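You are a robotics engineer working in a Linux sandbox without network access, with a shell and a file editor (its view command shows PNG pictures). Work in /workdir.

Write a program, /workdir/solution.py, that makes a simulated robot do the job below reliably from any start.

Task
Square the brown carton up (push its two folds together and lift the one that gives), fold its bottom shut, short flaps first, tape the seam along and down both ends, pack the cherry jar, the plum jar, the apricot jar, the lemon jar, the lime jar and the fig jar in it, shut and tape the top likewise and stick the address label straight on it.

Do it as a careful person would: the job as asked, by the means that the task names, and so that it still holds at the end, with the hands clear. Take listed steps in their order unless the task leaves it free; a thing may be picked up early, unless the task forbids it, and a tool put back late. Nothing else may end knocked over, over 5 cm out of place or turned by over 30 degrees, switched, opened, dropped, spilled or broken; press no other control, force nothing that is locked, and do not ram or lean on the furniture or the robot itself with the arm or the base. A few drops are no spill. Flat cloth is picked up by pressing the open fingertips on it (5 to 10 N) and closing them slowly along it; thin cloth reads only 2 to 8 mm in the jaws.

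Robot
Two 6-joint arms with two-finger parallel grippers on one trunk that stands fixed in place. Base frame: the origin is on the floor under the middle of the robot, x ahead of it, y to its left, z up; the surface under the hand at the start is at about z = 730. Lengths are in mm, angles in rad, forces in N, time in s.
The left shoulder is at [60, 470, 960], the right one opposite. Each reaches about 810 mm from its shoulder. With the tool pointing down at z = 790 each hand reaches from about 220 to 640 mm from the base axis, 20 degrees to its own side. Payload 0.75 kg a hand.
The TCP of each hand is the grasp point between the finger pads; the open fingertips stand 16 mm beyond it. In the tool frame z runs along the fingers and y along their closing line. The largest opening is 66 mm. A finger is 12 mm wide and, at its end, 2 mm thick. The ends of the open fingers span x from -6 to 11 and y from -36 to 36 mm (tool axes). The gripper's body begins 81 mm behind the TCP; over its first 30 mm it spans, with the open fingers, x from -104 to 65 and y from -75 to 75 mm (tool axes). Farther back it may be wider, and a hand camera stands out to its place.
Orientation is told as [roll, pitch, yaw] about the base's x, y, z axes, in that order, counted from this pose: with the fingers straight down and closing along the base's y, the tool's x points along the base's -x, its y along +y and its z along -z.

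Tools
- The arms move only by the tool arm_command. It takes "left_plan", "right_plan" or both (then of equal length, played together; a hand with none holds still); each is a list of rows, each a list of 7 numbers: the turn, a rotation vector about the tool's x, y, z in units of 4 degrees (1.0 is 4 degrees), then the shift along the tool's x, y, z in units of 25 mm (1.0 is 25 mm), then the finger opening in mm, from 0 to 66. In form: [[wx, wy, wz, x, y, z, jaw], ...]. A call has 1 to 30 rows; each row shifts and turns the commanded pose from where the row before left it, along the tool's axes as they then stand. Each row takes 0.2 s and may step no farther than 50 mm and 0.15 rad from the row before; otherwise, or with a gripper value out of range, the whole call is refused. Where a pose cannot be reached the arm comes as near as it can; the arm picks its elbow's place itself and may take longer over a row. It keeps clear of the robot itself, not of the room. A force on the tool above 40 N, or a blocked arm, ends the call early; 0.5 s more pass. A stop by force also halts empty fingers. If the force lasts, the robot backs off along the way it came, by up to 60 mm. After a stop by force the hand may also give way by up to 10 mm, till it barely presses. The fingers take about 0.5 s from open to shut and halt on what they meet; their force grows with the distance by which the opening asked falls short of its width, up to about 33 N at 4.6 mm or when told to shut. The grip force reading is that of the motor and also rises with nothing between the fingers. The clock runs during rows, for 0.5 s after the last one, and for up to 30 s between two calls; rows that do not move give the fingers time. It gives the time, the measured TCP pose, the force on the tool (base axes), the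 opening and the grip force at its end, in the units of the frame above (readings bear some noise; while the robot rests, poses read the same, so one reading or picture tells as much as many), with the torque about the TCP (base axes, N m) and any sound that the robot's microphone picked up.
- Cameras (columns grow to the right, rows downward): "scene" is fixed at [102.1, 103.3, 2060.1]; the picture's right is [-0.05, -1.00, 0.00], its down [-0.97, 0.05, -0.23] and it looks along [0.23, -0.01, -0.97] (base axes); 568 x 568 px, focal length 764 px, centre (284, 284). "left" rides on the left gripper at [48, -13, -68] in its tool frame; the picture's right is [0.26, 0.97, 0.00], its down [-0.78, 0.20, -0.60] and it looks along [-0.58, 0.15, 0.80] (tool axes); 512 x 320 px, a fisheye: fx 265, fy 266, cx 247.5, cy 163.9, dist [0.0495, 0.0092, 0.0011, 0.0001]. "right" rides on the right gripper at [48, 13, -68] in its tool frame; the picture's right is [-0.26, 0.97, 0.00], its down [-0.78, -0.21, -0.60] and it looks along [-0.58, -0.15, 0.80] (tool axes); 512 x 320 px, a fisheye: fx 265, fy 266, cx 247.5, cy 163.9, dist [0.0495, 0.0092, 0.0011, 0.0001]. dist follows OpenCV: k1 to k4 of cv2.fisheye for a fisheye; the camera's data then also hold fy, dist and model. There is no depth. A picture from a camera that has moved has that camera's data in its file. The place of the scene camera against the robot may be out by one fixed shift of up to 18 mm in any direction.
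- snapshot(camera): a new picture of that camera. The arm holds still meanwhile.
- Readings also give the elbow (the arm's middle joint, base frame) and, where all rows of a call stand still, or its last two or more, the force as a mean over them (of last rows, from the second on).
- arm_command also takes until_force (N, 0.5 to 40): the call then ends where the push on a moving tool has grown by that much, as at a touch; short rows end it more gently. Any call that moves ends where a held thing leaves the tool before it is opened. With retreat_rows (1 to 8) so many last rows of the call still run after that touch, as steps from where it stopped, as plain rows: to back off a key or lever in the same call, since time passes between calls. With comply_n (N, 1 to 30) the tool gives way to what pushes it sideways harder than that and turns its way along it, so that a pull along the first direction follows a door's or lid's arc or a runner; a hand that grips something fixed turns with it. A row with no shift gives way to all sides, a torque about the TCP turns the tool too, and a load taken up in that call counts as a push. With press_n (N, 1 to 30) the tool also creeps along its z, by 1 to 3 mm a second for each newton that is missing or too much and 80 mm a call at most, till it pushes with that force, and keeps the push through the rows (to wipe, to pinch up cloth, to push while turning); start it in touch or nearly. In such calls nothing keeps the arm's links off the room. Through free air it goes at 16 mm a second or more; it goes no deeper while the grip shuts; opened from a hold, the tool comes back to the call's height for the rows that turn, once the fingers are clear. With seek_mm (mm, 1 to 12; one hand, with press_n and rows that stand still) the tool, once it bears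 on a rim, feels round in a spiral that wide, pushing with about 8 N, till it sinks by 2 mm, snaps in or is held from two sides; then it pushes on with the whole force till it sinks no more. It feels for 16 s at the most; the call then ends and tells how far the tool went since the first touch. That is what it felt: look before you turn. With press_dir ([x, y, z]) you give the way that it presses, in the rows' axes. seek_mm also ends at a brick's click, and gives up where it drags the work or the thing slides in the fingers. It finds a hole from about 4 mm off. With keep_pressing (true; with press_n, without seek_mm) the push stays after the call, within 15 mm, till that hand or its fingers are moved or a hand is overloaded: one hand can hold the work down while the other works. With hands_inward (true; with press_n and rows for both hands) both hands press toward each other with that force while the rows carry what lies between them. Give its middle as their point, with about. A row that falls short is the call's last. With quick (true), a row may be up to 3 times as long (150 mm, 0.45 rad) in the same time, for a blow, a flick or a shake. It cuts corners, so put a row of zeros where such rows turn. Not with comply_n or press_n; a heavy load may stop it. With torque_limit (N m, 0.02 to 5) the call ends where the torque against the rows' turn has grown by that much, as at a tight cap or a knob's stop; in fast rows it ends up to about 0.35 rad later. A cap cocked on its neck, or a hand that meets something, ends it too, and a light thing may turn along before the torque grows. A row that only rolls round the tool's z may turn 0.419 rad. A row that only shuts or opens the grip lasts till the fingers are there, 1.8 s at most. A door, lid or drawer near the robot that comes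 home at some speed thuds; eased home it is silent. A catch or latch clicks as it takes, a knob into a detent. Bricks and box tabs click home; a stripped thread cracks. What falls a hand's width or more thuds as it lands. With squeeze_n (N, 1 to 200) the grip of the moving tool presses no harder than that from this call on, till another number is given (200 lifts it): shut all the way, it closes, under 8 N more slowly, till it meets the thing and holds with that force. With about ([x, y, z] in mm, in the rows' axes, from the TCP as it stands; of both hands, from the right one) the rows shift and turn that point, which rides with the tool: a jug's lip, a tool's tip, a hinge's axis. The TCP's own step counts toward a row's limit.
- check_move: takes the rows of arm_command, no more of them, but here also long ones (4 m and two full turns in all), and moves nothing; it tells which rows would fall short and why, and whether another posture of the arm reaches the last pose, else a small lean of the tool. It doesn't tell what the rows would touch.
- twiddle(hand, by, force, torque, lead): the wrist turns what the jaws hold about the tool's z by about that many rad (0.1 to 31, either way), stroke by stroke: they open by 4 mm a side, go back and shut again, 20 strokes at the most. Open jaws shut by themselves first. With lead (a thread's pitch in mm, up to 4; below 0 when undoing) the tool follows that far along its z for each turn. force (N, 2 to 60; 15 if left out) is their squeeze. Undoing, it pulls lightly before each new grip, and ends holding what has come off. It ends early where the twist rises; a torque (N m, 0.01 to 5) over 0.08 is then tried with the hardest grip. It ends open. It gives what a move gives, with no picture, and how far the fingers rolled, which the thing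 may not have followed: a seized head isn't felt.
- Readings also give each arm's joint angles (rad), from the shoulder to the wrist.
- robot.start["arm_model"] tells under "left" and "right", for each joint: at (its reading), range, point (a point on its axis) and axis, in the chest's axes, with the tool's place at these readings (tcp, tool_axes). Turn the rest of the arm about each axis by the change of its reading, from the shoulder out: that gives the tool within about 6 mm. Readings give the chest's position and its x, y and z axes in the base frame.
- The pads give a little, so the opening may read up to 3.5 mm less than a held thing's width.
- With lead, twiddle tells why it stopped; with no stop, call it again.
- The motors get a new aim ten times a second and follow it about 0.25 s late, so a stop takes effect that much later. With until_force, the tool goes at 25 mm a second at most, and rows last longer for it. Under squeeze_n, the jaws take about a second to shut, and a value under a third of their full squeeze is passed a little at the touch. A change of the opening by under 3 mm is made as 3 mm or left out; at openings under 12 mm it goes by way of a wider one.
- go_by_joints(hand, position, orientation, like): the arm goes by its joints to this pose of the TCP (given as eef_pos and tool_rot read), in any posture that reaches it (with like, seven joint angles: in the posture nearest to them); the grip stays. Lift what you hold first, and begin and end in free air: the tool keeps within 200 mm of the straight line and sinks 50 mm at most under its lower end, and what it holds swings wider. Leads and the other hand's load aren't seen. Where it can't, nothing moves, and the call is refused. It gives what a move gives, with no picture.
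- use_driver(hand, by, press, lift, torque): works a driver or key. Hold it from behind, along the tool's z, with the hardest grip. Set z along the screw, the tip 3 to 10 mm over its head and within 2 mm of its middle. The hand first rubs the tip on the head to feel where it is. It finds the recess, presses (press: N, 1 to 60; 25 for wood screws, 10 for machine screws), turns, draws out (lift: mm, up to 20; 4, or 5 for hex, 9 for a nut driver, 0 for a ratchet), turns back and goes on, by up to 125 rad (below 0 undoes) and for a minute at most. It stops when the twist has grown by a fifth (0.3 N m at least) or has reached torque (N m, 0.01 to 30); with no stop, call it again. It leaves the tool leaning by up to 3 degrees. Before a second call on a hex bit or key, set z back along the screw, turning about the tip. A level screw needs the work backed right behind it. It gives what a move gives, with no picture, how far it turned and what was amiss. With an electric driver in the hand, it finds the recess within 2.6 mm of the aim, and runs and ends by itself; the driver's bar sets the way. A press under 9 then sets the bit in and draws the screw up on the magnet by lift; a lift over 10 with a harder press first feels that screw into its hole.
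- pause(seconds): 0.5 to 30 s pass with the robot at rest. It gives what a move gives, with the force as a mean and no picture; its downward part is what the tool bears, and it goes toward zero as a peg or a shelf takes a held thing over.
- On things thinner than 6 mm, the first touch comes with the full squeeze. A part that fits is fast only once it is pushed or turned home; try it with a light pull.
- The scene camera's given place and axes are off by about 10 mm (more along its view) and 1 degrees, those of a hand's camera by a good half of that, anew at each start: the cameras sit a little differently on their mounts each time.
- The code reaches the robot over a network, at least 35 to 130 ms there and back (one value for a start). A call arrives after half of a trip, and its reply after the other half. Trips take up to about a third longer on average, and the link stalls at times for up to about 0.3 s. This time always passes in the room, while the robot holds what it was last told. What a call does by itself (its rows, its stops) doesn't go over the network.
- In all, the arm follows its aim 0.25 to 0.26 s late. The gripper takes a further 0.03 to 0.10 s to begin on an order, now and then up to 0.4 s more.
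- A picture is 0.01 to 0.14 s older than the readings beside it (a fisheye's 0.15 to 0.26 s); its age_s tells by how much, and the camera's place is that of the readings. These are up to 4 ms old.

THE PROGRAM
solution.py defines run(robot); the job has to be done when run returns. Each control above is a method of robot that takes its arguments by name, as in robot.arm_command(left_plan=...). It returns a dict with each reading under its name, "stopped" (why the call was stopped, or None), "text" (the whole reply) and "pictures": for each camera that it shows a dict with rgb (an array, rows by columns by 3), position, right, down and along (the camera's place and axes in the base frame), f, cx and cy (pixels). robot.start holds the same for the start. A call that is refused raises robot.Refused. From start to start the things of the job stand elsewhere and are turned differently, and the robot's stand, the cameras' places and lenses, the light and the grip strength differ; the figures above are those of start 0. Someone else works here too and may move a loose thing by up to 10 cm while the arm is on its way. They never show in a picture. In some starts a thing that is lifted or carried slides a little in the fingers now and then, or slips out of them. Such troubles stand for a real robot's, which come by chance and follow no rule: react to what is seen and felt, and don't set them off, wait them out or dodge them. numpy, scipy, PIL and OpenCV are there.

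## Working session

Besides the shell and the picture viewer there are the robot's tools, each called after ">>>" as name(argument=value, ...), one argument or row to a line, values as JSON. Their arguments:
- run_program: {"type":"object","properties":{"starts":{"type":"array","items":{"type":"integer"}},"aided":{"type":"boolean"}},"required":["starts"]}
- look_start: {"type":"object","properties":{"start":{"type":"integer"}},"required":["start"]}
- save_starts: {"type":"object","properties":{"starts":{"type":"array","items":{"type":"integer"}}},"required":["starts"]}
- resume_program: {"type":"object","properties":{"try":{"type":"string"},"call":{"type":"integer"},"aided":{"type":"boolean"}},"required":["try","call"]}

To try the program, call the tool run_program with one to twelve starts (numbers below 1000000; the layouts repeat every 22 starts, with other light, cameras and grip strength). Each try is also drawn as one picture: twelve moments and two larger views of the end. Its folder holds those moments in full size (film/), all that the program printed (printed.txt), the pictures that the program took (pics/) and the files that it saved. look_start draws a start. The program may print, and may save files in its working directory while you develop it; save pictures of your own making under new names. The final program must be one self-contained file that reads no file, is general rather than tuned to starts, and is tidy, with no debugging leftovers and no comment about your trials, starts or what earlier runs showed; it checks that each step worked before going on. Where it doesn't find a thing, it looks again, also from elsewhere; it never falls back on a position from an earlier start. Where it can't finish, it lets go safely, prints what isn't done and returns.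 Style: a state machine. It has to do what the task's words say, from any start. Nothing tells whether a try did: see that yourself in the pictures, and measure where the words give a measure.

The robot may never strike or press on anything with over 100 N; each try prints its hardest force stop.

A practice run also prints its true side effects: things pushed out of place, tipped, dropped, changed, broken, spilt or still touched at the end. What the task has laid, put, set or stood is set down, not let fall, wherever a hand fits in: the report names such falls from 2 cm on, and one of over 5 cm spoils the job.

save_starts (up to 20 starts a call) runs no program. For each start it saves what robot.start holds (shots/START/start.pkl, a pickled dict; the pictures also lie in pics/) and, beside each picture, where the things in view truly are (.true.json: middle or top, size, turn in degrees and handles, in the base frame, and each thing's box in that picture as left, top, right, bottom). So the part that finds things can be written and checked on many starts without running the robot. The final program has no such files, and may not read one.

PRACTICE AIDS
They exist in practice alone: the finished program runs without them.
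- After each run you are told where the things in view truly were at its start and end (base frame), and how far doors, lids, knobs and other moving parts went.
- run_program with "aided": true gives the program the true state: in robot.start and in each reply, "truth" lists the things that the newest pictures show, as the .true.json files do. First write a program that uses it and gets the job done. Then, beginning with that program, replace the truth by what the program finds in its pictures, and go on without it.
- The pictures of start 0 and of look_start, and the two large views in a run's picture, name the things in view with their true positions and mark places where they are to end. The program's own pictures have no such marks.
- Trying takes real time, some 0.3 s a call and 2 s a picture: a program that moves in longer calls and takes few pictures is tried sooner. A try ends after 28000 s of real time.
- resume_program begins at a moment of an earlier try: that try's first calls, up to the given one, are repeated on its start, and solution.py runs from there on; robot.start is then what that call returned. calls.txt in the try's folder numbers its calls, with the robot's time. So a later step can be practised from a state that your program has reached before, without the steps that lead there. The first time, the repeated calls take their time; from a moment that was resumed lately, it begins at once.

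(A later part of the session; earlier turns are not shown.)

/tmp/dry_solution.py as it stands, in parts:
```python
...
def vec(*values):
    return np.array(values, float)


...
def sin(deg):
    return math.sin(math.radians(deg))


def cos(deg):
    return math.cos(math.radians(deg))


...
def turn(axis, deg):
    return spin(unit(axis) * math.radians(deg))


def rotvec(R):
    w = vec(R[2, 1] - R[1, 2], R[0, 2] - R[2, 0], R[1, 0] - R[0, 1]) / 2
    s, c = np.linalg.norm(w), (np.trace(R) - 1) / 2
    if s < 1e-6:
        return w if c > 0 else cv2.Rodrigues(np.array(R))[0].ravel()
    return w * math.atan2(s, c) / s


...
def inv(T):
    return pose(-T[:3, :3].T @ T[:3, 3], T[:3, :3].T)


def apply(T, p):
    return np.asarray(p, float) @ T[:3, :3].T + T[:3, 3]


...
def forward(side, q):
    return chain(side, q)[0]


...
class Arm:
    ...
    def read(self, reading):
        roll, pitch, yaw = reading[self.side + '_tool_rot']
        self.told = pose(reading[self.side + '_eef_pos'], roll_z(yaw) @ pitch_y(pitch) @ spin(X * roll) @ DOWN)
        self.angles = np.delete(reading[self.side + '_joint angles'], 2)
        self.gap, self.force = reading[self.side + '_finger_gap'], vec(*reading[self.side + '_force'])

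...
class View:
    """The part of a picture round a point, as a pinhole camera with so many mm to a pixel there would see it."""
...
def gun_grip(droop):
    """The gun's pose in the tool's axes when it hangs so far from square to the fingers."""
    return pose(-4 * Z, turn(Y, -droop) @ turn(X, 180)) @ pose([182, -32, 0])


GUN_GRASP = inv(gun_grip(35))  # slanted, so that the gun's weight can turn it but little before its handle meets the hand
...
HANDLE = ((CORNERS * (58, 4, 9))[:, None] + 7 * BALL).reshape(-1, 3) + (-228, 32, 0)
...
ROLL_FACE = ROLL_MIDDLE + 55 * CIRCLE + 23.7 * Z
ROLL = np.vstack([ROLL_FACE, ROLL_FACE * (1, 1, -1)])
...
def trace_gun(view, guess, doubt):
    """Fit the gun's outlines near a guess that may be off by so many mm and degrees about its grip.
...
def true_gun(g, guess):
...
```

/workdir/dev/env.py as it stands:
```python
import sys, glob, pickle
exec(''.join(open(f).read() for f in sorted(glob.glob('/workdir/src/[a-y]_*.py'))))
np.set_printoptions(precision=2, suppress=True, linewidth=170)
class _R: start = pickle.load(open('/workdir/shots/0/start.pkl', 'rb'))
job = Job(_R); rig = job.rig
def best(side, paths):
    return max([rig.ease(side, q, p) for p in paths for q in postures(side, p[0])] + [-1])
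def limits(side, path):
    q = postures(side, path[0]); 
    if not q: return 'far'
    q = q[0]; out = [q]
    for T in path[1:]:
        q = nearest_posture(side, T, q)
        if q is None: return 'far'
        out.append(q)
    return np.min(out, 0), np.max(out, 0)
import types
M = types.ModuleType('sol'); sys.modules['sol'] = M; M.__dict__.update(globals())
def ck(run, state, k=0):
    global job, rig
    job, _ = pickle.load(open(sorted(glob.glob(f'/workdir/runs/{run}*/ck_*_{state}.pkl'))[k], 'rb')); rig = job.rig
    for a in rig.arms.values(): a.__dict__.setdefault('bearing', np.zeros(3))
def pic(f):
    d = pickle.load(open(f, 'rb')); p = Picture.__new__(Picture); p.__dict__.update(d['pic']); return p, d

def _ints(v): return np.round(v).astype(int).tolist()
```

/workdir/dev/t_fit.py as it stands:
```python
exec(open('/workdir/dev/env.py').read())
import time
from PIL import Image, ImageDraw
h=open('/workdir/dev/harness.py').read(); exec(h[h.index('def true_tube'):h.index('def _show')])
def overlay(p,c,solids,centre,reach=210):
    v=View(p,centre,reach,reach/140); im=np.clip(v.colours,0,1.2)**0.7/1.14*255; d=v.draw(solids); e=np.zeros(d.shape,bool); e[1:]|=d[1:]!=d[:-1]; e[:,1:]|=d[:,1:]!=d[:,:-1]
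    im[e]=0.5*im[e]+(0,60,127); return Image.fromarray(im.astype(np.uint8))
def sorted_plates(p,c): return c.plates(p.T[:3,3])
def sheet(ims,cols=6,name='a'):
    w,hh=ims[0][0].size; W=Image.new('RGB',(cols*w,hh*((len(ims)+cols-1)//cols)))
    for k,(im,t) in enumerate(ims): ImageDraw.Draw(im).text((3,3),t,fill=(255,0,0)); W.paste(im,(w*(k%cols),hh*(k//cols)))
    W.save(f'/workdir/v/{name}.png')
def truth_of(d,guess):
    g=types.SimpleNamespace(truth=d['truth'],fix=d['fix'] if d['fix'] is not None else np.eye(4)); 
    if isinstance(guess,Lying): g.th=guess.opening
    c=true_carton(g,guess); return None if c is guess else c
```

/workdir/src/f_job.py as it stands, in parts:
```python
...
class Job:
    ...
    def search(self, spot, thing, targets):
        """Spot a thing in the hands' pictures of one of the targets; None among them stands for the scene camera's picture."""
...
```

```bash
cd /workdir && for f in runs/098_start*/log.txt; do echo -n "$(echo $f | sed 's/.*start//; s/.log.txt//'): "; grep -E '\] grip' $f | sed -E 's/.*grip$/NONE/; s/.*droop ([0-9]+) err\[([-0-9.]+),([-0-9.]+),([-0-9.]+)\].*/\1:\4/; s/.*droop ([0-9]+).*/\1:?/' | tr '\n' ' '; echo; done; grep -E '\] grip' runs/098_start33/log.txt | head -8
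```

```text
24: 48:0.4 52:-7.1 50:-1.9 50:-3.1 51:-2.4 42:-11.6 44:-9.3 44:-10.0 44:-6.4 45:-6.2 
26: 53:-6.0 53:-2.9 53:-3.6 53:-3.7 53:-3.3 52:3.0 56:-4.3 55:-2.5 55:-3.4 55:-1.6 
27: 53:-4.1 53:-5.1 53:-6.0 54:-6.6 54:-4.3 
28: 52:-8.6 53:-6.8 53:-7.8 52:-6.4 53:-7.1 NONE NONE NONE 53:-10.2 53:-5.7 53:-7.7 53:-6.6 53:-5.7 NONE NONE NONE 52:-11.6 52:-5.8 52:-6.1 51:-6.6 51:-6.4 
30: 39:-3.1 41:-1.9 41:-2.5 44:-2.9 45:-0.5 38:-2.7 NONE NONE 35:-0.3 35:-1.0 35:0.0 38:-2.3 38:0.3 
32: 44:-2.6 43:-0.7 43:-0.8 NONE NONE 40:-3.7 40:-0.6 40:-1.6 42:-2.3 41:-1.7 38:-1.0 38:0.1 39:-1.1 41:-0.5 41:-1.8 
33: 41:-3.3 39:-1.7 38:-2.1 42:-2.3 39:-3.2 NONE NONE NONE 39:-2.3 40:-1.6 40:-2.5 42:-2.8 41:-3.3 
35: 34:16.2 40:-5.5 41:-8.2 43:-8.4 42:-2.1 38:-1.4 38:-5.7 38:-6.7 41:-5.9 41:-1.3 
36: 53:-7.6 52:-5.3 51:-0.5 50:-2.5 50:-0.8 
37: 52:-5.7 52:-1.9 52:-3.2 52:-3.7 52:-3.2 52:-4.2 52:-3.2 52:-3.5 52:-3.6 52:-3.3 52:-5.4 51:-4.5 51:-3.7 52:-5.1 51:-2.8 
38: 39:-2.8 40:-5.7 40:-6.6 43:-9.3 43:-2.5 
43: 
  [440] grip [135,33,116] droop 41 err[2.6,0.6,-3.3][-0.0,0.9,0.3]
  [452] grip [139,37,106] droop 39 err[1.4,2.7,-1.7][0.0,1.1,-0.5]
  [466] grip [140,37,106] droop 38 err[1.7,1.3,-2.1][-0.0,1.0,-0.5]
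  [481] grip [136,30,117] droop 42 err[1.7,0.3,-2.3][0.0,1.0,-1.0]
  [508] grip [141,35,109] droop 39 err[1.2,3.9,-3.2][-0.0,1.0,0.3]
  [584] grip
  [597] grip
  [597] grip
```

```bash
cd /workdir && cat > /tmp/a5.py <<'E'
import re,glob,math,sys
for d in sorted(glob.glob(f'/workdir/runs/{sys.argv[1]}*')):
    est=None
    for l in open(d+'/log.txt'):
        m=re.search(r'look .* S\[(-?\d+),(-?\d+),(-?\d+),.* err\[([-\d.]+),([-\d.]+),([-\d.]+)',l)
        if m: est=[float(x) for x in m.groups()]
        if l.startswith('hold_shut'): st=1
        m=re.search(r'\] held .*R e(\[[^]]*\]).* S\[(-?\d+),(-?\d+),(-?\d+),.*roller\[(-?\d+),(-?\d+)',l)
        if m:
            t=[float(x) for x in m.groups()[1:4]]; y=math.radians(est[2]); v=lambda dx,dy:-dx*math.sin(y)+dy*math.cos(y); u=lambda dx,dy:dx*math.cos(y)+dy*math.sin(y)
            t0=[est[i]-est[3+i] for i in range(3)]
            print(d[-2:],f'look err v{v(est[3],est[4]):.1f} yaw{est[5]:.1f} | moved u{u(t[0]-t0[0],t[1]-t0[1]):.1f} v{v(t[0]-t0[0],t[1]-t0[1]):.1f} yaw{t[2]-t0[2]:.1f} | R e{m[1]} roller v{m[6]}')
E
python3 /tmp/a5.py 098
```

```text
24 look err v0.7 yaw0.8 | moved u0.8 v2.4 yaw0.8 | R e[4,0,-4] roller v-9
24 look err v0.3 yaw0.2 | moved u0.1 v-1.1 yaw-0.8 | R e[2,-2,-6] roller v7
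26 look err v1.4 yaw0.5 | moved u0.6 v12.4 yaw0.5 | R e[4,-3,-6] roller v-3
26 look err v1.5 yaw0.2 | moved u0.2 v-0.6 yaw0.2 | R e[2,-3,-7] roller v-3
27 look err v0.2 yaw0.2 | moved u0.3 v3.2 yaw0.2 | R e[0,-2,-2] roller v-1
28 look err v-0.2 yaw0.4 | moved u1.4 v3.4 yaw1.4 | R e[3,0,-4] roller v8
28 look err v-0.1 yaw0.3 | moved u0.2 v-0.9 yaw0.3 | R e[2,-2,-4] roller v7
28 look err v-0.6 yaw0.6 | moved u0.1 v-0.6 yaw-0.4 | R e[-5,0,-6] roller v8
30 look err v0.0 yaw0.2 | moved u-0.4 v2.2 yaw1.2 | R e[4,0,-3] roller v-4
30 look err v1.2 yaw-0.5 | moved u0.4 v0.6 yaw0.5 | R e[2,-3,-5] roller v6
32 look err v0.4 yaw-0.0 | moved u-4.5 v-6.5 yaw1.0 | R e[1,0,-3] roller v10
32 look err v0.3 yaw-0.1 | moved u0.7 v-0.5 yaw-0.1 | R e[1,0,-2] roller v4
32 look err v0.6 yaw-0.6 | moved u0.4 v-0.9 yaw0.4 | R e[-2,2,-5] roller v0
33 look err v-0.1 yaw-0.3 | moved u-4.0 v-9.5 yaw0.7 | R e[0,1,-2] roller v26
33 look err v-0.3 yaw0.3 | moved u-0.8 v3.9 yaw1.3 | R e[1,1,-2] roller v0
35 look err v-0.0 yaw-0.1 | moved u1.7 v1.2 yaw0.9 | R e[1,-1,-4] roller v-14
35 look err v1.2 yaw-0.0 | moved u0.3 v-0.9 yaw0.0 | R e[-3,1,-6] roller v7
36 look err v0.0 yaw0.6 | moved u1.5 v2.1 yaw0.6 | R e[3,-1,-3] roller v8
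37 look err v-0.3 yaw0.2 | moved u-0.1 v3.3 yaw0.2 | R e[2,-1,-2] roller v2
37 look err v0.0 yaw-0.0 | moved u0.3 v-0.6 yaw0.0 | R e[-3,1,-4] roller v6
37 look err v0.3 yaw0.1 | moved u0.7 v-0.3 yaw0.1 | R e[0,-2,-4] roller v10
38 look err v-0.9 yaw0.6 | moved u0.8 v3.0 yaw-0.4 | R e[1,-2,-2] roller v-1
```

```bash
cd /workdir && cat src/c_fit.py; for s in 27 30 33 28; do grep -v '^     #' runs/098_start$s/log.txt | grep -A11 -m1 '^square' | sed -E 's/ g[0-9]+//g; s/ [0-9]d//g' | cut -c1-150; done
```

```text
# ---------------------------------------------------------------- fitting shapes to pictures

CORNERS = np.array([(a, b, c) for a in (-1, 1) for b in (-1, 1) for c in (-1, 1)], float)
CIRCLE = np.array([level(a) for a in range(0, 360, 10)])
BALL = np.array([level(a) * cos(b) + Z * sin(b) for a in range(0, 360, 45) for b in (-90, -45, 0, 45, 90)])
JAR_SHAPE = np.vstack([(JAR_RADIUS + 3) * CIRCLE + z * Z for z in (2, -JAR_HEIGHT)])


def warmth(colours):
    red, _, blue = np.moveaxis(colours, -1, 0)
    return (red - blue) / (red + blue + 0.03)


def is_brown(colours):
    """From -1 to 1, how surely each pixel shows card. A dark one may show something in front of it."""
    sure = np.clip(np.minimum(warmth(colours) - 0.15, 0.62 - warmth(colours)) / 0.06, -1, 1)
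    return np.maximum(sure, -np.clip(colours.mean(2) * 2.5 - 0.4, 0.15, 1)).astype(np.float32)


class View:
    """The part of a picture round a point, as a pinhole camera with so many mm to a pixel there would see it."""

    def __init__(self, picture, centre, reach, scale):
        self.origin, self.half = picture.T[:3, 3], round(reach / scale)
        self.R, self.focal = aim(centre - self.origin, picture.T[:3, 1]), np.linalg.norm(centre - self.origin) / scale
        rays = np.stack(np.meshgrid(*[np.arange(-self.half, self.half + 1.0)] * 2, [self.focal]), -1)[:, :, 0]
        pixels = picture.project(self.origin + rays @ self.R.T)
        self.shown = picture.shows(pixels)
        self.colours = cv2.GaussianBlur(sample(balanced(picture), pixels), (0, 0), 0.8)
        light = np.sqrt(self.colours.mean(2)) * self.shown
        self.slopes = [np.minimum(np.abs(np.diff(light, axis=axis)) / scale, 0.04) / 0.04 - 0.15 for axis in (0, 1)]
        self.scale = scale

    def project(self, points):
        p = (points - self.origin) @ self.R
        return self.half + self.focal * p[:, :2] / np.maximum(p[:, 2:], 5)

    def draw(self, solids):
        """An image that holds the number, from 1 on, of the last of the convex solids that covers each pixel."""
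        image = np.zeros(self.shown.shape, np.uint8)
        for number, points in enumerate(solids, 1):
            cv2.fillConvexPoly(image, cv2.convexHull(np.round(16 * self.project(points)).astype(np.int32)), number, shift=4)
        return image

    def outline(self, points):
        """Points along the outline of a convex solid, and the outward direction at each of them in the view."""
        pixels = self.project(points)
        hull = cv2.convexHull(pixels.astype(np.float32), returnPoints=False).ravel()
        along, outward = [], []
        for a, b in zip(hull, np.roll(hull, -1)):
            length = np.linalg.norm(pixels[b] - pixels[a])
            n = min(int(length / 5 + 0.7), 80)
            along += [points[a] + (points[b] - points[a]) * (k + 0.5) / n for k in range(n)]
            outward += [(pixels[b] - pixels[a])[::-1] * (1, -1) / length] * n
        return np.reshape(along, (-1, 3)), np.reshape(outward, (-1, 2))

    def edge_support(self, image):
        """How much of the drawing's outlines, in mm, lies on edges in the picture."""
        return (self.slopes[0][image[1:] != image[:-1]].sum() + self.slopes[1][image[:, 1:] != image[:, :-1]].sum()) * self.scale

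    def area_support(self, region, likeness):
        """The sum of the likeness over a region, in square mm."""
        return cv2.mean(likeness, region.view(np.uint8))[0] * np.count_nonzero(region) * self.scale ** 2


def climb(score, values, strides, sizes):
    """Search for the values with the best score, along each of the strides in turn and in ever shorter steps."""
    best = score(values)
    for size in sizes:
        for stride in strides:
            for step in (size * stride, -size * stride):
                start = best
                while (trial := max((score(values + k * step), k) for k in (1, 2)))[0] > best:
                    best, values = trial[0], values + trial[1] * step
                if best > start:
                    break
    return values
square @111
  [168] down L e[4,-2,7] F[-9,0,14] R e[1,5,5] F[-5,-8,11] L[415,207,-13,2] t[0.01,1.0,0.02]
  [171] near L e[2,1,0] F[-5,1,2] R e[2,6,5] F[-5,-6,10] L[415,207,-13,2] t[0.01,1.0,0.01]
  [173] touch L e[6,11,0] F[6,10,5] R e[2,6,5] F[-7,-11,13] L[416,202,-13,2] t[0.01,1.0,0.0]
  [174] squeezed 337 L e[-2,-10,3] F[2,0,0] R e[0,9,7] F[0,-1,-3] L[415,203,-13,2] t[0.01,1.0,0.01]
  [176] lifted 337 L e[-2,-10,2] F[3,0,1] R e[1,9,8] F[-2,-1,-4] L[415,203,-13,2] t[0.01,1.0,0.01]
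  [178] pushed 19 320 L e[-6,-19,2] F[6,-1,-4] R e[2,9,8] F[0,-1,-4] L[415,203,-13,2] t[0.01,1.0,0.0]
  [179] 32 319 L e[-4,-11,3] F[-3,-1,0] R e[0,9,9] F[-4,-5,1] L[415,203,-13,2] t[0.01,1.0,0.0]
  [181] 55 296 L e[-4,-8,2] F[1,0,2] R e[-1,8,4] F[5,5,-2] L[415,203,-13,2] t[0.01,1.0,0.0]
  [182] 70 276 L e[-1,1,0] F[1,-1,2] R e[-1,3,-1] F[5,6,-2] L[415,203,-13,2] t[0.01,1.0,0.0]
  [183] 84 246 L e[0,1,-1] F[-4,1,3] R e[-1,2,0] F[-4,-5,1] L[415,203,-13,2] t[0.01,1.0,0.0]
  [184] 100 213 L e[2,1,1] F[-4,-1,2] R e[-1,1,-1] F[-4,-5,1] L[415,203,-13,2] t[0.0,1.0,-0.0]
square @102
  [154] down L e[7,0,10] F[-10,0,22] R e[2,3,5] F[-5,-8,10] L[408,211,-13,2] t[0.01,1.0,0.01]
  [158] near L e[1,-1,0] F[-5,1,1] R e[2,3,5] F[-6,-7,9] L[408,211,-13,2] t[0.01,1.0,-0.0]
  [160] touch L e[-1,0,-4] F[4,0,-2] R e[2,4,5] F[-5,-8,10] L[408,211,-13,2] t[0.01,1.0,0.0]
  [161] squeezed 338 L e[-5,-9,-2] F[3,1,-2] R e[1,8,7] F[2,1,-3] L[408,211,-13,2] t[0.01,1.0,0.0]
  [163] lifted 338 L e[-5,-9,-2] F[4,0,-1] R e[0,7,6] F[0,0,-4] L[408,211,-13,2] t[0.01,1.0,0.0]
  [164] pushed 19 321 L e[-6,-17,1] F[7,-1,-3] R e[0,7,7] F[0,1,-4] L[408,211,-13,2] t[0.01,1.0,0.0]
  [166] 32 320 L e[-3,-10,2] F[-4,0,0] R e[0,7,8] F[-4,-6,1] L[408,211,-13,2] t[0.01,1.0,0.0]
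  [167] 55 295 L e[-5,-8,0] F[0,0,1] R e[-1,5,5] F[5,6,-2] L[408,211,-13,2] t[0.01,1.0,0.0]
  [168] 70 274 L e[-1,1,-2] F[2,-1,2] R e[-1,0,-1] F[3,4,-2] L[408,211,-13,2] t[0.01,1.0,0.0]
  [170] 84 244 L e[0,0,-1] F[-3,1,3] R e[0,0,1] F[-4,-5,2] L[408,211,-13,2] t[0.01,1.0,0.0]
  [171] 100 211 L e[0,1,-2] F[-5,1,4] R e[0,0,0] F[-4,-6,1] L[408,211,-13,2] t[0.0,1.0,-0.01]
square @81
  [120] down L e[1,2,5] F[-12,5,16] R e[4,4,5] F[-4,-6,8] L[407,211,-10,2] t[0.01,1.0,0.01]
  [124] near L e[1,0,0] F[-4,0,1] R e[4,4,5] F[-8,-9,14] L[407,211,-10,2] t[0.01,1.0,0.0]
  [126] touch L e[5,9,-1] F[3,7,2] R e[4,4,5] F[-7,-10,11] L[405,202,-10,2] t[0.01,1.0,0.01]
  [127] squeezed 357 L e[3,2,-1] F[3,9,0] R e[2,2,0] F[1,-8,-5] L[403,199,-10,2] t[0.01,1.0,0.0]
  [129] lifted 357 L e[3,2,-1] F[4,11,-2] R e[4,1,4] F[-2,-10,-2] L[404,202,-10,2] t[-0.19,0.98,-0.0]
  [130] pushed 19 356 L e[4,6,-3] F[12,19,-5] R e[4,-1,4] F[-2,-15,0] L[404,198,-9,2] t[-0.19,0.98,0.0]
  [132] pushed 24 356 L e[4,5,-3] F[8,22,-6] R e[4,-2,4] F[-2,-18,1] L[404,197,-9,2] t[-0.19,0.98,0.01]
  [133] pushed 28 356 L e[4,5,-3] F[10,25,-6] R e[5,-3,4] F[-3,-19,2] L[404,196,-9,2] t[-0.19,0.98,0.01]
TROUBLE square the carton does not give [1678, 1712]
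  [136] at L e[-1,1,-1] F[0,0,-3] R e[2,-1,0] F[-1,-1,4] L[410,195,-12,2] t[0.01,1.0,0.02]
recover @101
square @140
  [198] down L e[3,2,5] F[-10,4,17] R e[2,5,4] F[-3,-4,6] L[405,210,-12,2] t[0.01,1.0,0.01]
  [202] near L e[-3,1,0] F[-1,-1,2] R e[2,6,4] F[-3,-4,6] L[405,210,-12,2] t[0.01,1.0,0.01]
  [204] touch L e[3,11,-1] F[4,10,6] R e[2,5,3] F[-5,-7,8] L[405,206,-12,2] t[0.01,1.0,0.0]
  [205] squeezed 357 L e[1,5,-1] F[5,13,1] R e[1,4,0] F[1,-10,-4] L[404,203,-12,2] t[0.01,1.0,0.0]
  [207] lifted 358 L e[0,3,-1] F[5,12,0] R e[1,2,2] F[-3,-11,-2] L[404,204,-12,2] t[-0.19,0.98,0.0]
  [208] pushed 19 345 L e[-1,-1,-2] F[7,13,-6] R e[1,3,6] F[-3,-12,1] L[401,189,-12,32] t[0.01,1.0,0.0]
  [210] 32 339 L e[-2,1,0] F[-1,10,-3] R e[4,3,9] F[-6,-18,9] L[405,210,-11,39] t[0.02,1.0,0.0]
  [211] 55 307 L e[-3,-1,-2] F[1,4,1] R e[-2,8,9] F[4,1,0] L[390,178,-12,64] t[0.03,1.0,0.0]
  [212] 70 283 L e[-2,4,-3] F[-3,2,0] R e[-3,4,6] F[3,3,0] L[383,162,-12,78] t[0.08,1.0,0.0]
  [214] 84 251 L e[2,3,-1] F[-3,1,2] R e[0,3,5] F[-3,-6,3] L[385,159,-13,94] t[0.19,0.98,0.01]
  [215] 100 216 L e[1,1,-2] F[-5,0,1] R e[0,4,8] F[-3,-6,5] L[386,168,-12,109] t[0.24,0.97,0.0]
```

```bash
cd /workdir && for f in runs/09[678]_start*/log.txt; do echo -n "$(echo $f | sed 's/.*runs.//; s/.log.txt//'): "; grep -v '^     #' $f | awk '/^square/{p=1; printf " || "} /^stand/{exit} p' | grep -E 'squeezed|lifted|pushed|TROUBLE| 32 ' | sed -E 's/.*TROUBLE.*/TROUBLE/; s/ +\[[0-9]+\] (squeezed|lifted|pushed [0-9]+|32) ([0-9]+) L e\[[-0-9]+,[-0-9]+,([-0-9]+)\].* R e\[[-0-9]+,[-0-9]+,([-0-9]+)\].*/\1:\2(\3,\4)/; s/pushed /p/; s/squeezed/s/; s/lifted/l/' | tr '\n' ' '; echo; done; grep -v '^     #' runs/098_start27/log.txt | awk '/^square/{p=1} /^stand/{exit} p' | grep -E '^[a-zA-Z]|look' | cut -c1-150
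```

```text
096_start0: s:338(0,5) l:337(0,5) p19:320(-1,6) 32:318(0,5) s:357(0,0) l:356(-1,2) p19:356(-3,2) p24:356(-2,2) p28:356(-2,2) TROUBLE s:358(0,0) l:357(0,-1) p19:345(-1,2) 32:339(0,4) 
096_start1: s:359(-1,0) l:360(-1,2) p19:348(-3,7) 32:340(-1,12) 
096_start12: s:358(0,0) l:358(1,1) p19:346(-2,6) 32:338(0,12) 
096_start14: 
096_start17: s:358(2,3) l:358(2,2) p19:346(0,7) 32:339(1,11) 
096_start3: 
096_start7: s:359(-1,0) l:359(0,0) p19:347(0,5) 32:340(2,8) 
096_start9: s:356(0,0) l:356(0,1) p19:344(-1,3) 32:338(1,7) 
097_start0: 
097_start17: 
097_start3: 
097_start4: 
098_start24: s:358(-1,0) l:358(-1,1) p19:346(-2,5) 32:339(-1,10) 
098_start26: s:358(-1,-1) l:358(-1,1) p19:346(-2,4) 32:340(-2,6) 
098_start27: s:337(3,7) l:337(2,8) p19:320(2,8) 32:319(3,9) s:358(0,0) l:359(0,1) p19:358(-3,1) p24:358(-3,1) p28:358(-2,1) TROUBLE   [261] l R e[0,-2,-2] 0d F[-1,0,-5] g47 L[405,155,-12,2] t[0.01,1.0,0.02] s:358(1,0) l:359(1,-2) p19:347(0,2) 32:342(1,4) 
098_start28: s:357(-1,0) l:358(-1,2) p19:345(-2,6) 32:339(0,9) 
098_start30: s:338(-2,7) l:338(-2,6) p19:321(1,7) 32:320(2,8) s:358(-2,0) l:359(-2,4) p19:358(-4,4) p24:358(-4,5) p28:358(-4,5) TROUBLE s:358(-1,0) l:359(-1,0) p19:347(-2,4) 32:340(0,7) 
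098_start32: s:359(-2,0) l:359(-1,3) p19:346(-2,7) 32:339(0,11) 
098_start33: s:357(-1,0) l:357(-1,4) p19:356(-3,4) p24:356(-3,4) p28:356(-3,4) TROUBLE s:357(-1,-1) l:357(-1,2) p19:344(-3,6) 32:337(-2,9) 
098_start35: s:359(-1,0) l:358(-1,1) p19:345(-2,4) 32:338(-2,9) 
098_start36: s:358(0,0) l:358(0,-2) p19:347(-2,1) 32:339(-1,8) 
098_start37: s:358(-1,0) l:359(-1,0) p19:346(-3,4) 32:341(-2,8) 
098_start38: s:357(-1,0) l:358(-1,2) p19:345(-1,5) 32:339(3,6) 
098_start43: 
square @111
  [204] look 136-142 [0.72,0.72,0.97] L[414,203,-13,2] err[-1.3,-0.0,-0.1,-0.4]
make_room @142
square @142
TROUBLE square the carton does not give [1678, 1712]
recover @163
  [248] look 168-174 [0.98] L[403,155,-11,2] err[-0.6,0.2,0.7,-0.4]
make_room @174
make_room @192
slide @192
  [292] look 200-206 [0.98] L[408,204,-11,2] err[-1.8,0.2,-0.2,0.0]
make_room @206
square @206
  [339] look 232-238 [0.96] L[395,180,-12,86] err[-2.2,0.2,0.3,0.1]
```

```bash
cd /workdir && for s in 28 33 30; do grep -E '\] grip|^fetch_gun|^aim_gun|\] gun|pinched 2[0-9]' runs/098_start$s/log.txt | cut -c1-110 | grep -B3 -A1 -E 'grip$' | head -24; echo; done; cat /tmp/t9.py | head -40
```

```text
fetch_gun @395
  [646] gun [574,458,756] 7 err[0.2,2.1,-2.5][-0.0,0.1,0.1]
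  [657] pinched 22.2 L e[1,-3,-4] 1d F[-5,0,4] g22 S[337,51,38,0,85,94,85,94] t[0.0,-0.01,917.12]
  [666] grip
aim_gun @436
  [678] grip
  [678] grip
fetch_gun @462
--
fetch_gun @898
  [1428] gun [583,455,757] 7 err[-0.2,1.2,-2.0][-0.0,0.1,-0.3]
  [1438] pinched 21.9 L e[0,1,0] 1d F[-2,1,2] g22 S[545,104,0,0,87,51,87,48] t[0.0,0.0,843.33]
  [1445] grip
aim_gun @918
  [1456] grip
  [1456] grip
fetch_gun @942

fetch_gun @347
  [567] gun [688,463,758] 8 err[1.3,-0.5,-1.0][-0.0,0.0,-0.1]
  [577] pinched 21.6 L e[21,-2,22] 5d F[-5,2,19] g22 S[324,29,38,2,81,50,89,53] t[0.0,-0.0,917.08]
  [584] grip
aim_gun @361
  [597] grip
  [597] grip
fetch_gun @386

  [1157] pinched 22.0 L e[0,-2,1] 0d F[-4,1,2] g22 S[551,93,0,0,87,53,87,50] t[0.0,0.0,843.33]
  [1163] grip [146,32,109] droop 38 err[1.8,2.4,-2.7][0.0,0.6,0.7]
aim_gun @720
  [1174] grip
  [1174] grip
fetch_gun @746

exec(open('/workdir/dev/t_fit.py').read())
exec(h[h.index('def true_gun'):h.index('_travel = ')])
ints=lambda v:np.round(v,1).tolist()
ims=[]
for f in sorted(glob.glob('/workdir/runs/096*/p_*_left.pkl')):
    p,d=pic(f)
    if d['state'] not in('fetch_gun','aim_gun','tape') or not d['truth'] or 'red tape gun' not in d['truth']: continue
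    if d['truth']['red tape gun']['centre'][2]<800: continue
    g=types.SimpleNamespace(truth=d['truth'],fix=d['fix'],loads={'left':[1]}); A=forward('left',d['q']['left']); T=true_gun(g,A[:3,:3]@inv(GUN_GRASP)[:3,:3])
    dr=lambda G:-math.degrees(rotvec(G[:3,:3] @ turn(X, 180))[1])
    view = View(p, apply(A @ gun_grip(42), [-175, 32, 16]), 75, 0.4)
    fits=[trace_gun(view, A @ gun_grip(a), vec(6, 2, 5, 1, 8, 3)) for a in (35,42,49,56)]
    G,sh=max(fits,key=lambda f:f[1]); E=inv(T)@G
    print(f[18:35],f'true {dr(inv(A)@T):.0f}',ints(apply(inv(A)@T,GUN_GRASP[:3,3])),[(round(dr(inv(A)@G)),round(s,2)) for G,s in fits],ints(E[:3,3]))
    if np.abs(E[:3,3]).max()>12 or sh<0.7: ims+=[(overlay(p,None,[apply(K,s) for s in (ROLL,ROLL_FACE,HANDLE)],apply(G,[-175,32,16]),90),f[18:35]) for K in (G,T)]
sheet(ims,4)
```

```bash
cd /workdir && cat > /tmp/t9.py <<'E'
exec(open('/workdir/dev/t_fit.py').read())
exec(h[h.index('def true_gun'):h.index('_travel = ')])
ints=lambda v:np.round(v,1).tolist()
ims=[]
for f in sorted(glob.glob('/workdir/runs/098*/p_*_left.pkl')):
    p,d=pic(f)
    if d['state'] not in('fetch_gun','aim_gun','tape') or not d['truth'] or 'red tape gun' not in d['truth']: continue
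    if d['truth']['red tape gun']['centre'][2]<800: continue
    g=types.SimpleNamespace(truth=d['truth'],fix=d['fix'],loads={'left':[1]}); A=forward('left',d['q']['left']); T=true_gun(g,A[:3,:3]@inv(GUN_GRASP)[:3,:3])
    dr=lambda G:-math.degrees(rotvec(G[:3,:3] @ turn(X, 180))[1])
    view = View(p, apply(A @ gun_grip(42), [-175, 32, 16]), 75, 0.4)
    fits=[trace_gun(view, A @ gun_grip(a), vec(6, 2, 5, 1, 8, 3)) for a in (35,42,49,56)]
    G,sh=max(fits,key=lambda f:f[1]); E=inv(T)@G
    if np.abs(E[:3,3]).max()>12 or sh<0.7:
        print(f[18:35],f'true {dr(inv(A)@T):.0f}',ints(apply(inv(A)@T,GUN_GRASP[:3,3])),[(round(dr(inv(A)@G)),round(s,2)) for G,s in fits],ints(E[:3,3]))
        if len(ims)<16 and d['state']!='aim_gun' or '30' in f[18:28] and len(ims)<16: ims+=[(overlay(p,None,[apply(K,s) for s in (ROLL,ROLL_FACE,HANDLE)],apply(G,[-175,32,16]),90),f[18:35]) for K in (G,T)]
sheet(ims,4)
E
timeout 500 python3 /tmp/t9.py
```

```text
start24/p_290_lef true 51 [8.7, -3.5, 1.1] [(39, np.float64(0.65)), (42, np.float64(0.67)), (50, np.float64(0.68)), (55, np.float64(0.77))] [-9.8, -4.7, -14.9]
start26/p_245_lef true 52 [7.4, -2.7, 7.0] [(32, np.float64(0.54)), (39, np.float64(0.56)), (54, np.float64(0.6)), (54, np.float64(0.62))] [-12.2, 0.2, -7.5]
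start26/p_258_lef true 52 [7.7, -2.5, 8.4] [(33, np.float64(0.59)), (45, np.float64(0.54)), (55, np.float64(0.66)), (56, np.float64(0.68))] [-12.5, -3.7, -13.5]
start26/p_276_lef true 52 [7.4, -0.9, 7.9] [(32, np.float64(0.51)), (40, np.float64(0.47)), (54, np.float64(0.57)), (56, np.float64(0.59))] [-12.8, -1.5, -13.5]
start28/p_1011_le true 50 [11.2, -4.9, -0.3] [(30, np.float64(0.58)), (42, np.float64(0.66)), (47, np.float64(0.62)), (58, np.float64(0.58))] [-6.2, 6.3, 16.3]
start28/p_1027_le true 50 [10.5, -1.9, -1.4] [(35, np.float64(0.55)), (46, np.float64(0.55)), (49, np.float64(0.56)), (51, np.float64(0.56))] [-5.2, 0.6, -14.6]
start28/p_369_lef true 51 [8.5, -2.6, -1.4] [(35, np.float64(0.56)), (43, np.float64(0.58)), (47, np.float64(0.61)), (57, np.float64(0.62))] [-5.3, -3.8, -23.4]
start28/p_436_lef true 49 [7.6, 0.6, -6.1] [(37, np.float64(0.51)), (46, np.float64(0.54)), (46, np.float64(0.5)), (58, np.float64(0.55))] [-1.3, 3.3, -35.5]
start28/p_443_lef true 50 [10.4, -7.9, -3.3] [(31, np.float64(0.61)), (44, np.float64(0.64)), (49, np.float64(0.59)), (56, np.float64(0.55))] [-4.0, 1.3, 11.1]
start28/p_444_lef true 50 [10.4, -7.9, -3.3] [(31, np.float64(0.6)), (44, np.float64(0.6)), (49, np.float64(0.58)), (57, np.float64(0.63))] [-5.2, -6.1, -35.7]
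start28/p_549_lef true 52 [7.5, -3.3, -0.8] [(35, np.float64(0.53)), (43, np.float64(0.58)), (48, np.float64(0.61)), (57, np.float64(0.66))] [-3.8, -3.3, -19.0]
start28/p_918_lef true 50 [5.9, 0.5, -3.4] [(35, np.float64(0.45)), (44, np.float64(0.5)), (50, np.float64(0.46)), (55, np.float64(0.59))] [0.6, 1.1, -19.0]
start28/p_924_lef true 52 [10.0, -7.1, -0.1] [(35, np.float64(0.56)), (45, np.float64(0.62)), (50, np.float64(0.6)), (56, np.float64(0.59))] [-5.0, 2.8, 12.2]
start28/p_925_lef true 52 [10.0, -7.2, -0.1] [(35, np.float64(0.61)), (42, np.float64(0.6)), (50, np.float64(0.63)), (56, np.float64(0.65))] [-4.9, 4.8, -20.3]
start30/p_727_lef true 46 [12.0, 0.4, 6.8] [(34, np.float64(0.52)), (44, np.float64(0.58)), (48, np.float64(0.57)), (61, np.float64(0.58))] [-15.2, 0.6, 2.9]
start30/p_728_lef true 46 [12.0, 0.4, 6.8] [(35, np.float64(0.5)), (43, np.float64(0.58)), (49, np.float64(0.58)), (62, np.float64(0.58))] [-15.0, 1.0, 5.3]
start32/p_319_lef true 48 [8.7, -1.2, -0.5] [(33, np.float64(0.57)), (39, np.float64(0.49)), (49, np.float64(0.48)), (59, np.float64(0.57))] [-11.0, -3.9, -39.4]
start32/p_336_lef true 47 [8.2, -1.2, -1.9] [(34, np.float64(0.46)), (39, np.float64(0.49)), (49, np.float64(0.44)), (56, np.float64(0.49))] [-6.7, 3.2, -33.7]
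start32/p_410_lef true 39 [5.9, -2.3, -3.3] [(37, np.float64(0.63)), (39, np.float64(0.62)), (43, np.float64(0.58)), (54, np.float64(0.54))] [0.4, 0.5, 0.8]
start32/p_421_lef true 39 [7.3, -1.8, -3.8] [(36, np.float64(0.6)), (40, np.float64(0.55)), (46, np.float64(0.5)), (56, np.float64(0.5))] [-0.6, 0.5, 1.4]
start32/p_434_lef true 41 [8.1, -0.9, -2.6] [(27, np.float64(0.64)), (48, np.float64(0.51)), (50, np.float64(0.55)), (58, np.float64(0.57))] [-10.1, -1.1, 37.9]
start32/p_452_lef true 40 [8.4, -1.5, -2.9] [(33, np.float64(0.49)), (38, np.float64(0.48)), (49, np.float64(0.47)), (56, np.float64(0.48))] [-2.2, 1.2, 15.9]
start32/p_845_lef true 41 [5.3, -1.3, -2.3] [(32, np.float64(0.67)), (38, np.float64(0.61)), (52, np.float64(0.58)), (53, np.float64(0.59))] [-4.3, -1.2, 22.5]
start33/p_361_lef true 37 [-8.9, -0.3, 20.3] [(34, np.float64(0.51)), (34, np.float64(0.54)), (46, np.float64(0.5)), (57, np.float64(0.51))] [-4.5, 1.1, 27.5]
start33/p_368_lef true 36 [-9.4, 3.9, 18.7] [(34, np.float64(0.54)), (41, np.float64(0.57)), (47, np.float64(0.46)), (56, np.float64(0.5))] [-7.5, 2.3, 5.1]
start33/p_369_lef true 36 [-9.4, 3.9, 18.7] [(33, np.float64(0.56)), (41, np.float64(0.56)), (47, np.float64(0.42)), (56, np.float64(0.53))] [-4.5, 2.2, 27.9]
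start35/p_305_lef true 39 [13.9, -0.6, 4.4] [(34, np.float64(0.7)), (43, np.float64(0.55)), (44, np.float64(0.54)), (53, np.float64(0.62))] [-10.4, 0.3, 15.9]
start35/p_312_lef true 39 [9.9, 3.5, -3.2] [(32, np.float64(0.59)), (46, np.float64(0.54)), (49, np.float64(0.58)), (58, np.float64(0.6))] [-13.4, 3.0, -65.5]
start35/p_323_lef true 39 [9.7, 3.3, -3.3] [(34, np.float64(0.62)), (45, np.float64(0.65)), (48, np.float64(0.6)), (54, np.float64(0.61))] [-6.8, 2.1, -22.0]
start35/p_335_lef true 41 [11.8, 3.4, -1.5] [(29, np.float64(0.55)), (46, np.float64(0.75)), (47, np.float64(0.71)), (53, np.float64(0.68))] [-10.6, -1.2, -18.9]
start35/p_352_lef true 40 [6.1, 4.1, 0.4] [(34, np.float64(0.5)), (43, np.float64(0.66)), (48, np.float64(0.6)), (53, np.float64(0.53))] [-7.0, 2.9, -8.3]
start36/p_403_lef true 49 [10.6, 0.5, 0.7] [(30, np.float64(0.54)), (42, np.float64(0.5)), (48, np.float64(0.46)), (58, np.float64(0.46))] [-16.8, -0.5, 48.3]
start36/p_421_lef true 49 [7.9, 0.9, 1.2] [(29, np.float64(0.5)), (43, np.float64(0.62)), (48, np.float64(0.45)), (60, np.float64(0.43))] [-1.9, 1.8, 16.6]
start37/p_799_lef true 50 [5.3, 1.5, -0.4] [(38, np.float64(0.61)), (41, np.float64(0.55)), (48, np.float64(0.65)), (60, np.float64(0.53))] [0.0, 0.8, 0.7]
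```

View /workdir/v/a.png

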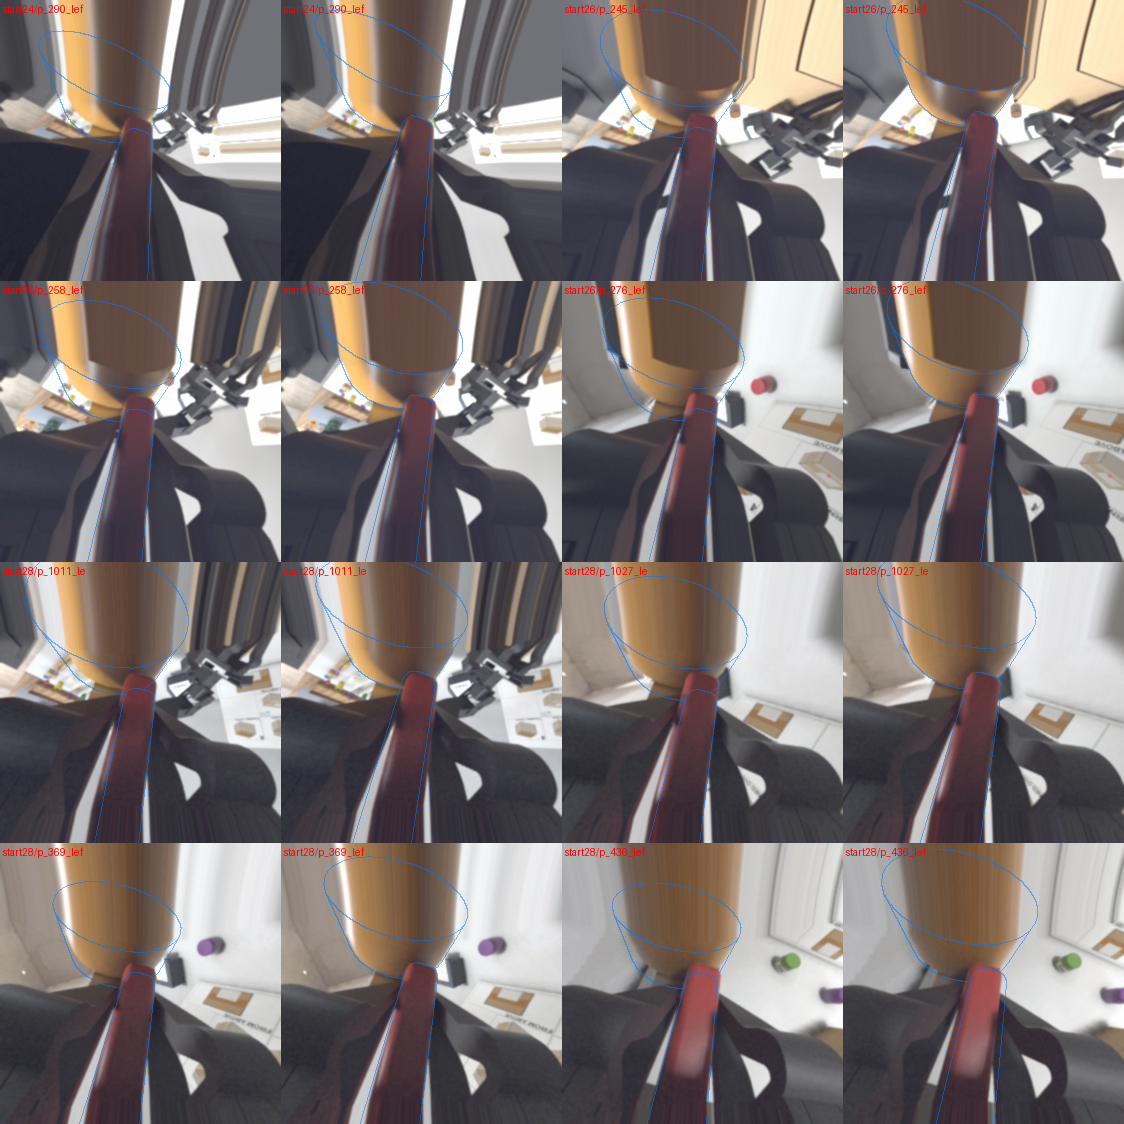

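```bash
cd /workdir && for s in 24 26 27 28 30 32 33 35 36 37 38; do echo -n "$s: "; grep -E '\] gun|pinched 2[0-9]|\] down L.*roller' runs/098_start$s/log.txt | sed -E 's/.*gun (\[[^]]*\] -?[0-9]+).*/G\1/; s/.*pinched [0-9.]+ L (e\[[^]]*\]).*/\1/; s/.*down L (e\[[^]]*\]) [0-9]+d (F\[[^]]*\]).*/D\1\2/' | tr '\n' ' '; echo; done; grep -A16 '^fetch_gun @347' runs/098_start33/log.txt | cut -c1-180
```

```text
24: G[560,461,757] 6 e[2,-3,0] De[2,-6,-1]F[-4,0,4] G[566,467,758] 10 e[6,-3,1] De[4,-5,1]F[-6,0,8] 
26: G[598,473,755] 5 e[5,-8,2] De[1,-10,0]F[-5,0,4] G[610,484,757] 11 e[4,0,1] De[7,-2,5]F[-7,-1,11] 
27: G[617,416,757] -5 e[2,-3,1] De[3,-10,2]F[-4,0,4] 
28: G[568,468,757] 8 e[4,-3,0] De[2,-7,1]F[-3,0,3] G[574,458,756] 7 e[1,-3,-4] De[7,-9,2]F[-3,0,2] G[573,449,756] 5 e[4,-7,1] De[10,-9,4]F[-3,0,2] G[583,455,757] 7 e[0,1,0] De[2,3,0]F[-4,0,2] G[570,471,756] 8 e[5,2,0] De[3,4,-2]F[-3,0,2] 
30: G[588,452,756] 5 e[6,-9,2] De[4,-12,1]F[-4,0,4] G[595,445,756] 7 e[0,-2,1] De[2,-4,2]F[-4,1,4] G[606,462,756] 8 e[1,0,0] De[2,-4,-1]F[-4,-1,2] 
32: G[569,463,756] 7 e[8,-11,1] De[3,-16,0]F[-4,0,3] G[576,438,756] 5 e[2,-9,-4] De[9,-11,3]F[-3,2,2] G[582,445,756] 6 e[2,-1,0] De[-4,-1,-3]F[-3,0,9] 
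33: G[686,464,758] 6 e[4,-1,3] De[3,-7,4]F[-3,0,1] G[688,463,758] 8 e[21,-2,22] De[11,-8,20]F[-10,1,21] G[704,462,758] 8 e[5,-3,3] De[2,-5,2]F[-6,-1,3] 
35: G[546,446,758] -4 e[1,-10,-3] De[11,-10,3]F[-3,0,3] G[561,424,758] -6 e[2,-3,0] De[1,1,1]F[-4,1,3] 
36: G[621,529,757] 7 e[1,1,0] De[3,3,1]F[-4,-1,2] 
37: G[614,457,757] 2 e[6,-6,1] De[11,-8,4]F[-4,0,4] G[626,468,756] 7 e[2,3,1] De[3,5,2]F[-3,0,3] G[621,486,757] 10 e[2,1,0] De[7,4,4]F[-2,0,1] 
38: G[602,455,757] 8 e[5,-3,-1] De[8,-8,5]F[-4,1,3] 
fetch_gun @347
     #349 l n20 lag[-265,-131,136] 145d dq[30.2,-31.3,-0.2,11.7,64.5,162.5] F[-2,0,2] g55.9
     #350 l n1 lag[5,-4,-1] 1d dq[0.9,0.7,-0.7,-2.9,-0.3,3.1] F[-6,0,-1] g55.9
  [567] gun [688,463,758] 8 err[1.3,-0.5,-1.0][-0.0,0.0,-0.1]
     #353 l n3 lag[44,6,66] 1d dq[-0.8,-1.5,-14.3,19.5,15.2,-20.7] F[1,0,3] g55.9
     #354 l n1 lag[0,-5,-12] 1d dq[0.9,1.8,-0.1,-3.9,-0.3,4.4] F[5,0,-4] g55.9
     #355 l n1 lag[2,-5,6] 1d dq[1.3,-0.7,-0.2,-4.6,1.0,5.1] F[1,-1,3] g55.9
     #356 l n1 lag[0,-1,-11] 1d dq[0.3,1.5,0.1,-4.6,-0.5,5.2] F[-5,1,1] g55.9
     #357 l n21 lag[-18,0,60] 7d dq[0.6,-12.0,-1.0,-64.6,-23.9,65.7] F[-13,1,30] g56.3
     #358 l n3 lag[-10,-3,-24] 3d dq[0.7,2.9,-0.3,5.6,-0.2,-4.4] F[-5,2,19] g21.6
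  [577] pinched 21.6 L e[21,-2,22] 5d F[-5,2,19] g22 S[324,29,38,2,81,50,89,53] t[0.0,-0.0,917.08]
     #359 l n29 lag[12,-5,-189] 2d dq[0.6,29.1,5.0,45.4,-38.7,-43.2] F[0,0,-9] g21.6
  [584] grip
aim_gun @361
     #362 l n30 lag[227,503,-165] 109d dq[-72.4,-14.9,49.2,16.6,-36.8,-163.7] F[-2,9,-9] g21.6
     #363 l n5 lag[143,56,9] 25d dq[-16.9,-3.7,2.5,6.0,-1.2,-38.1] F[1,11,-8] g21.6
     #364 l n1 lag[-2,-3,-1] 1d dq[0.7,1.0,-1.2,-1.2,1.0,1.8] F[0,1,-7] g21.6
```

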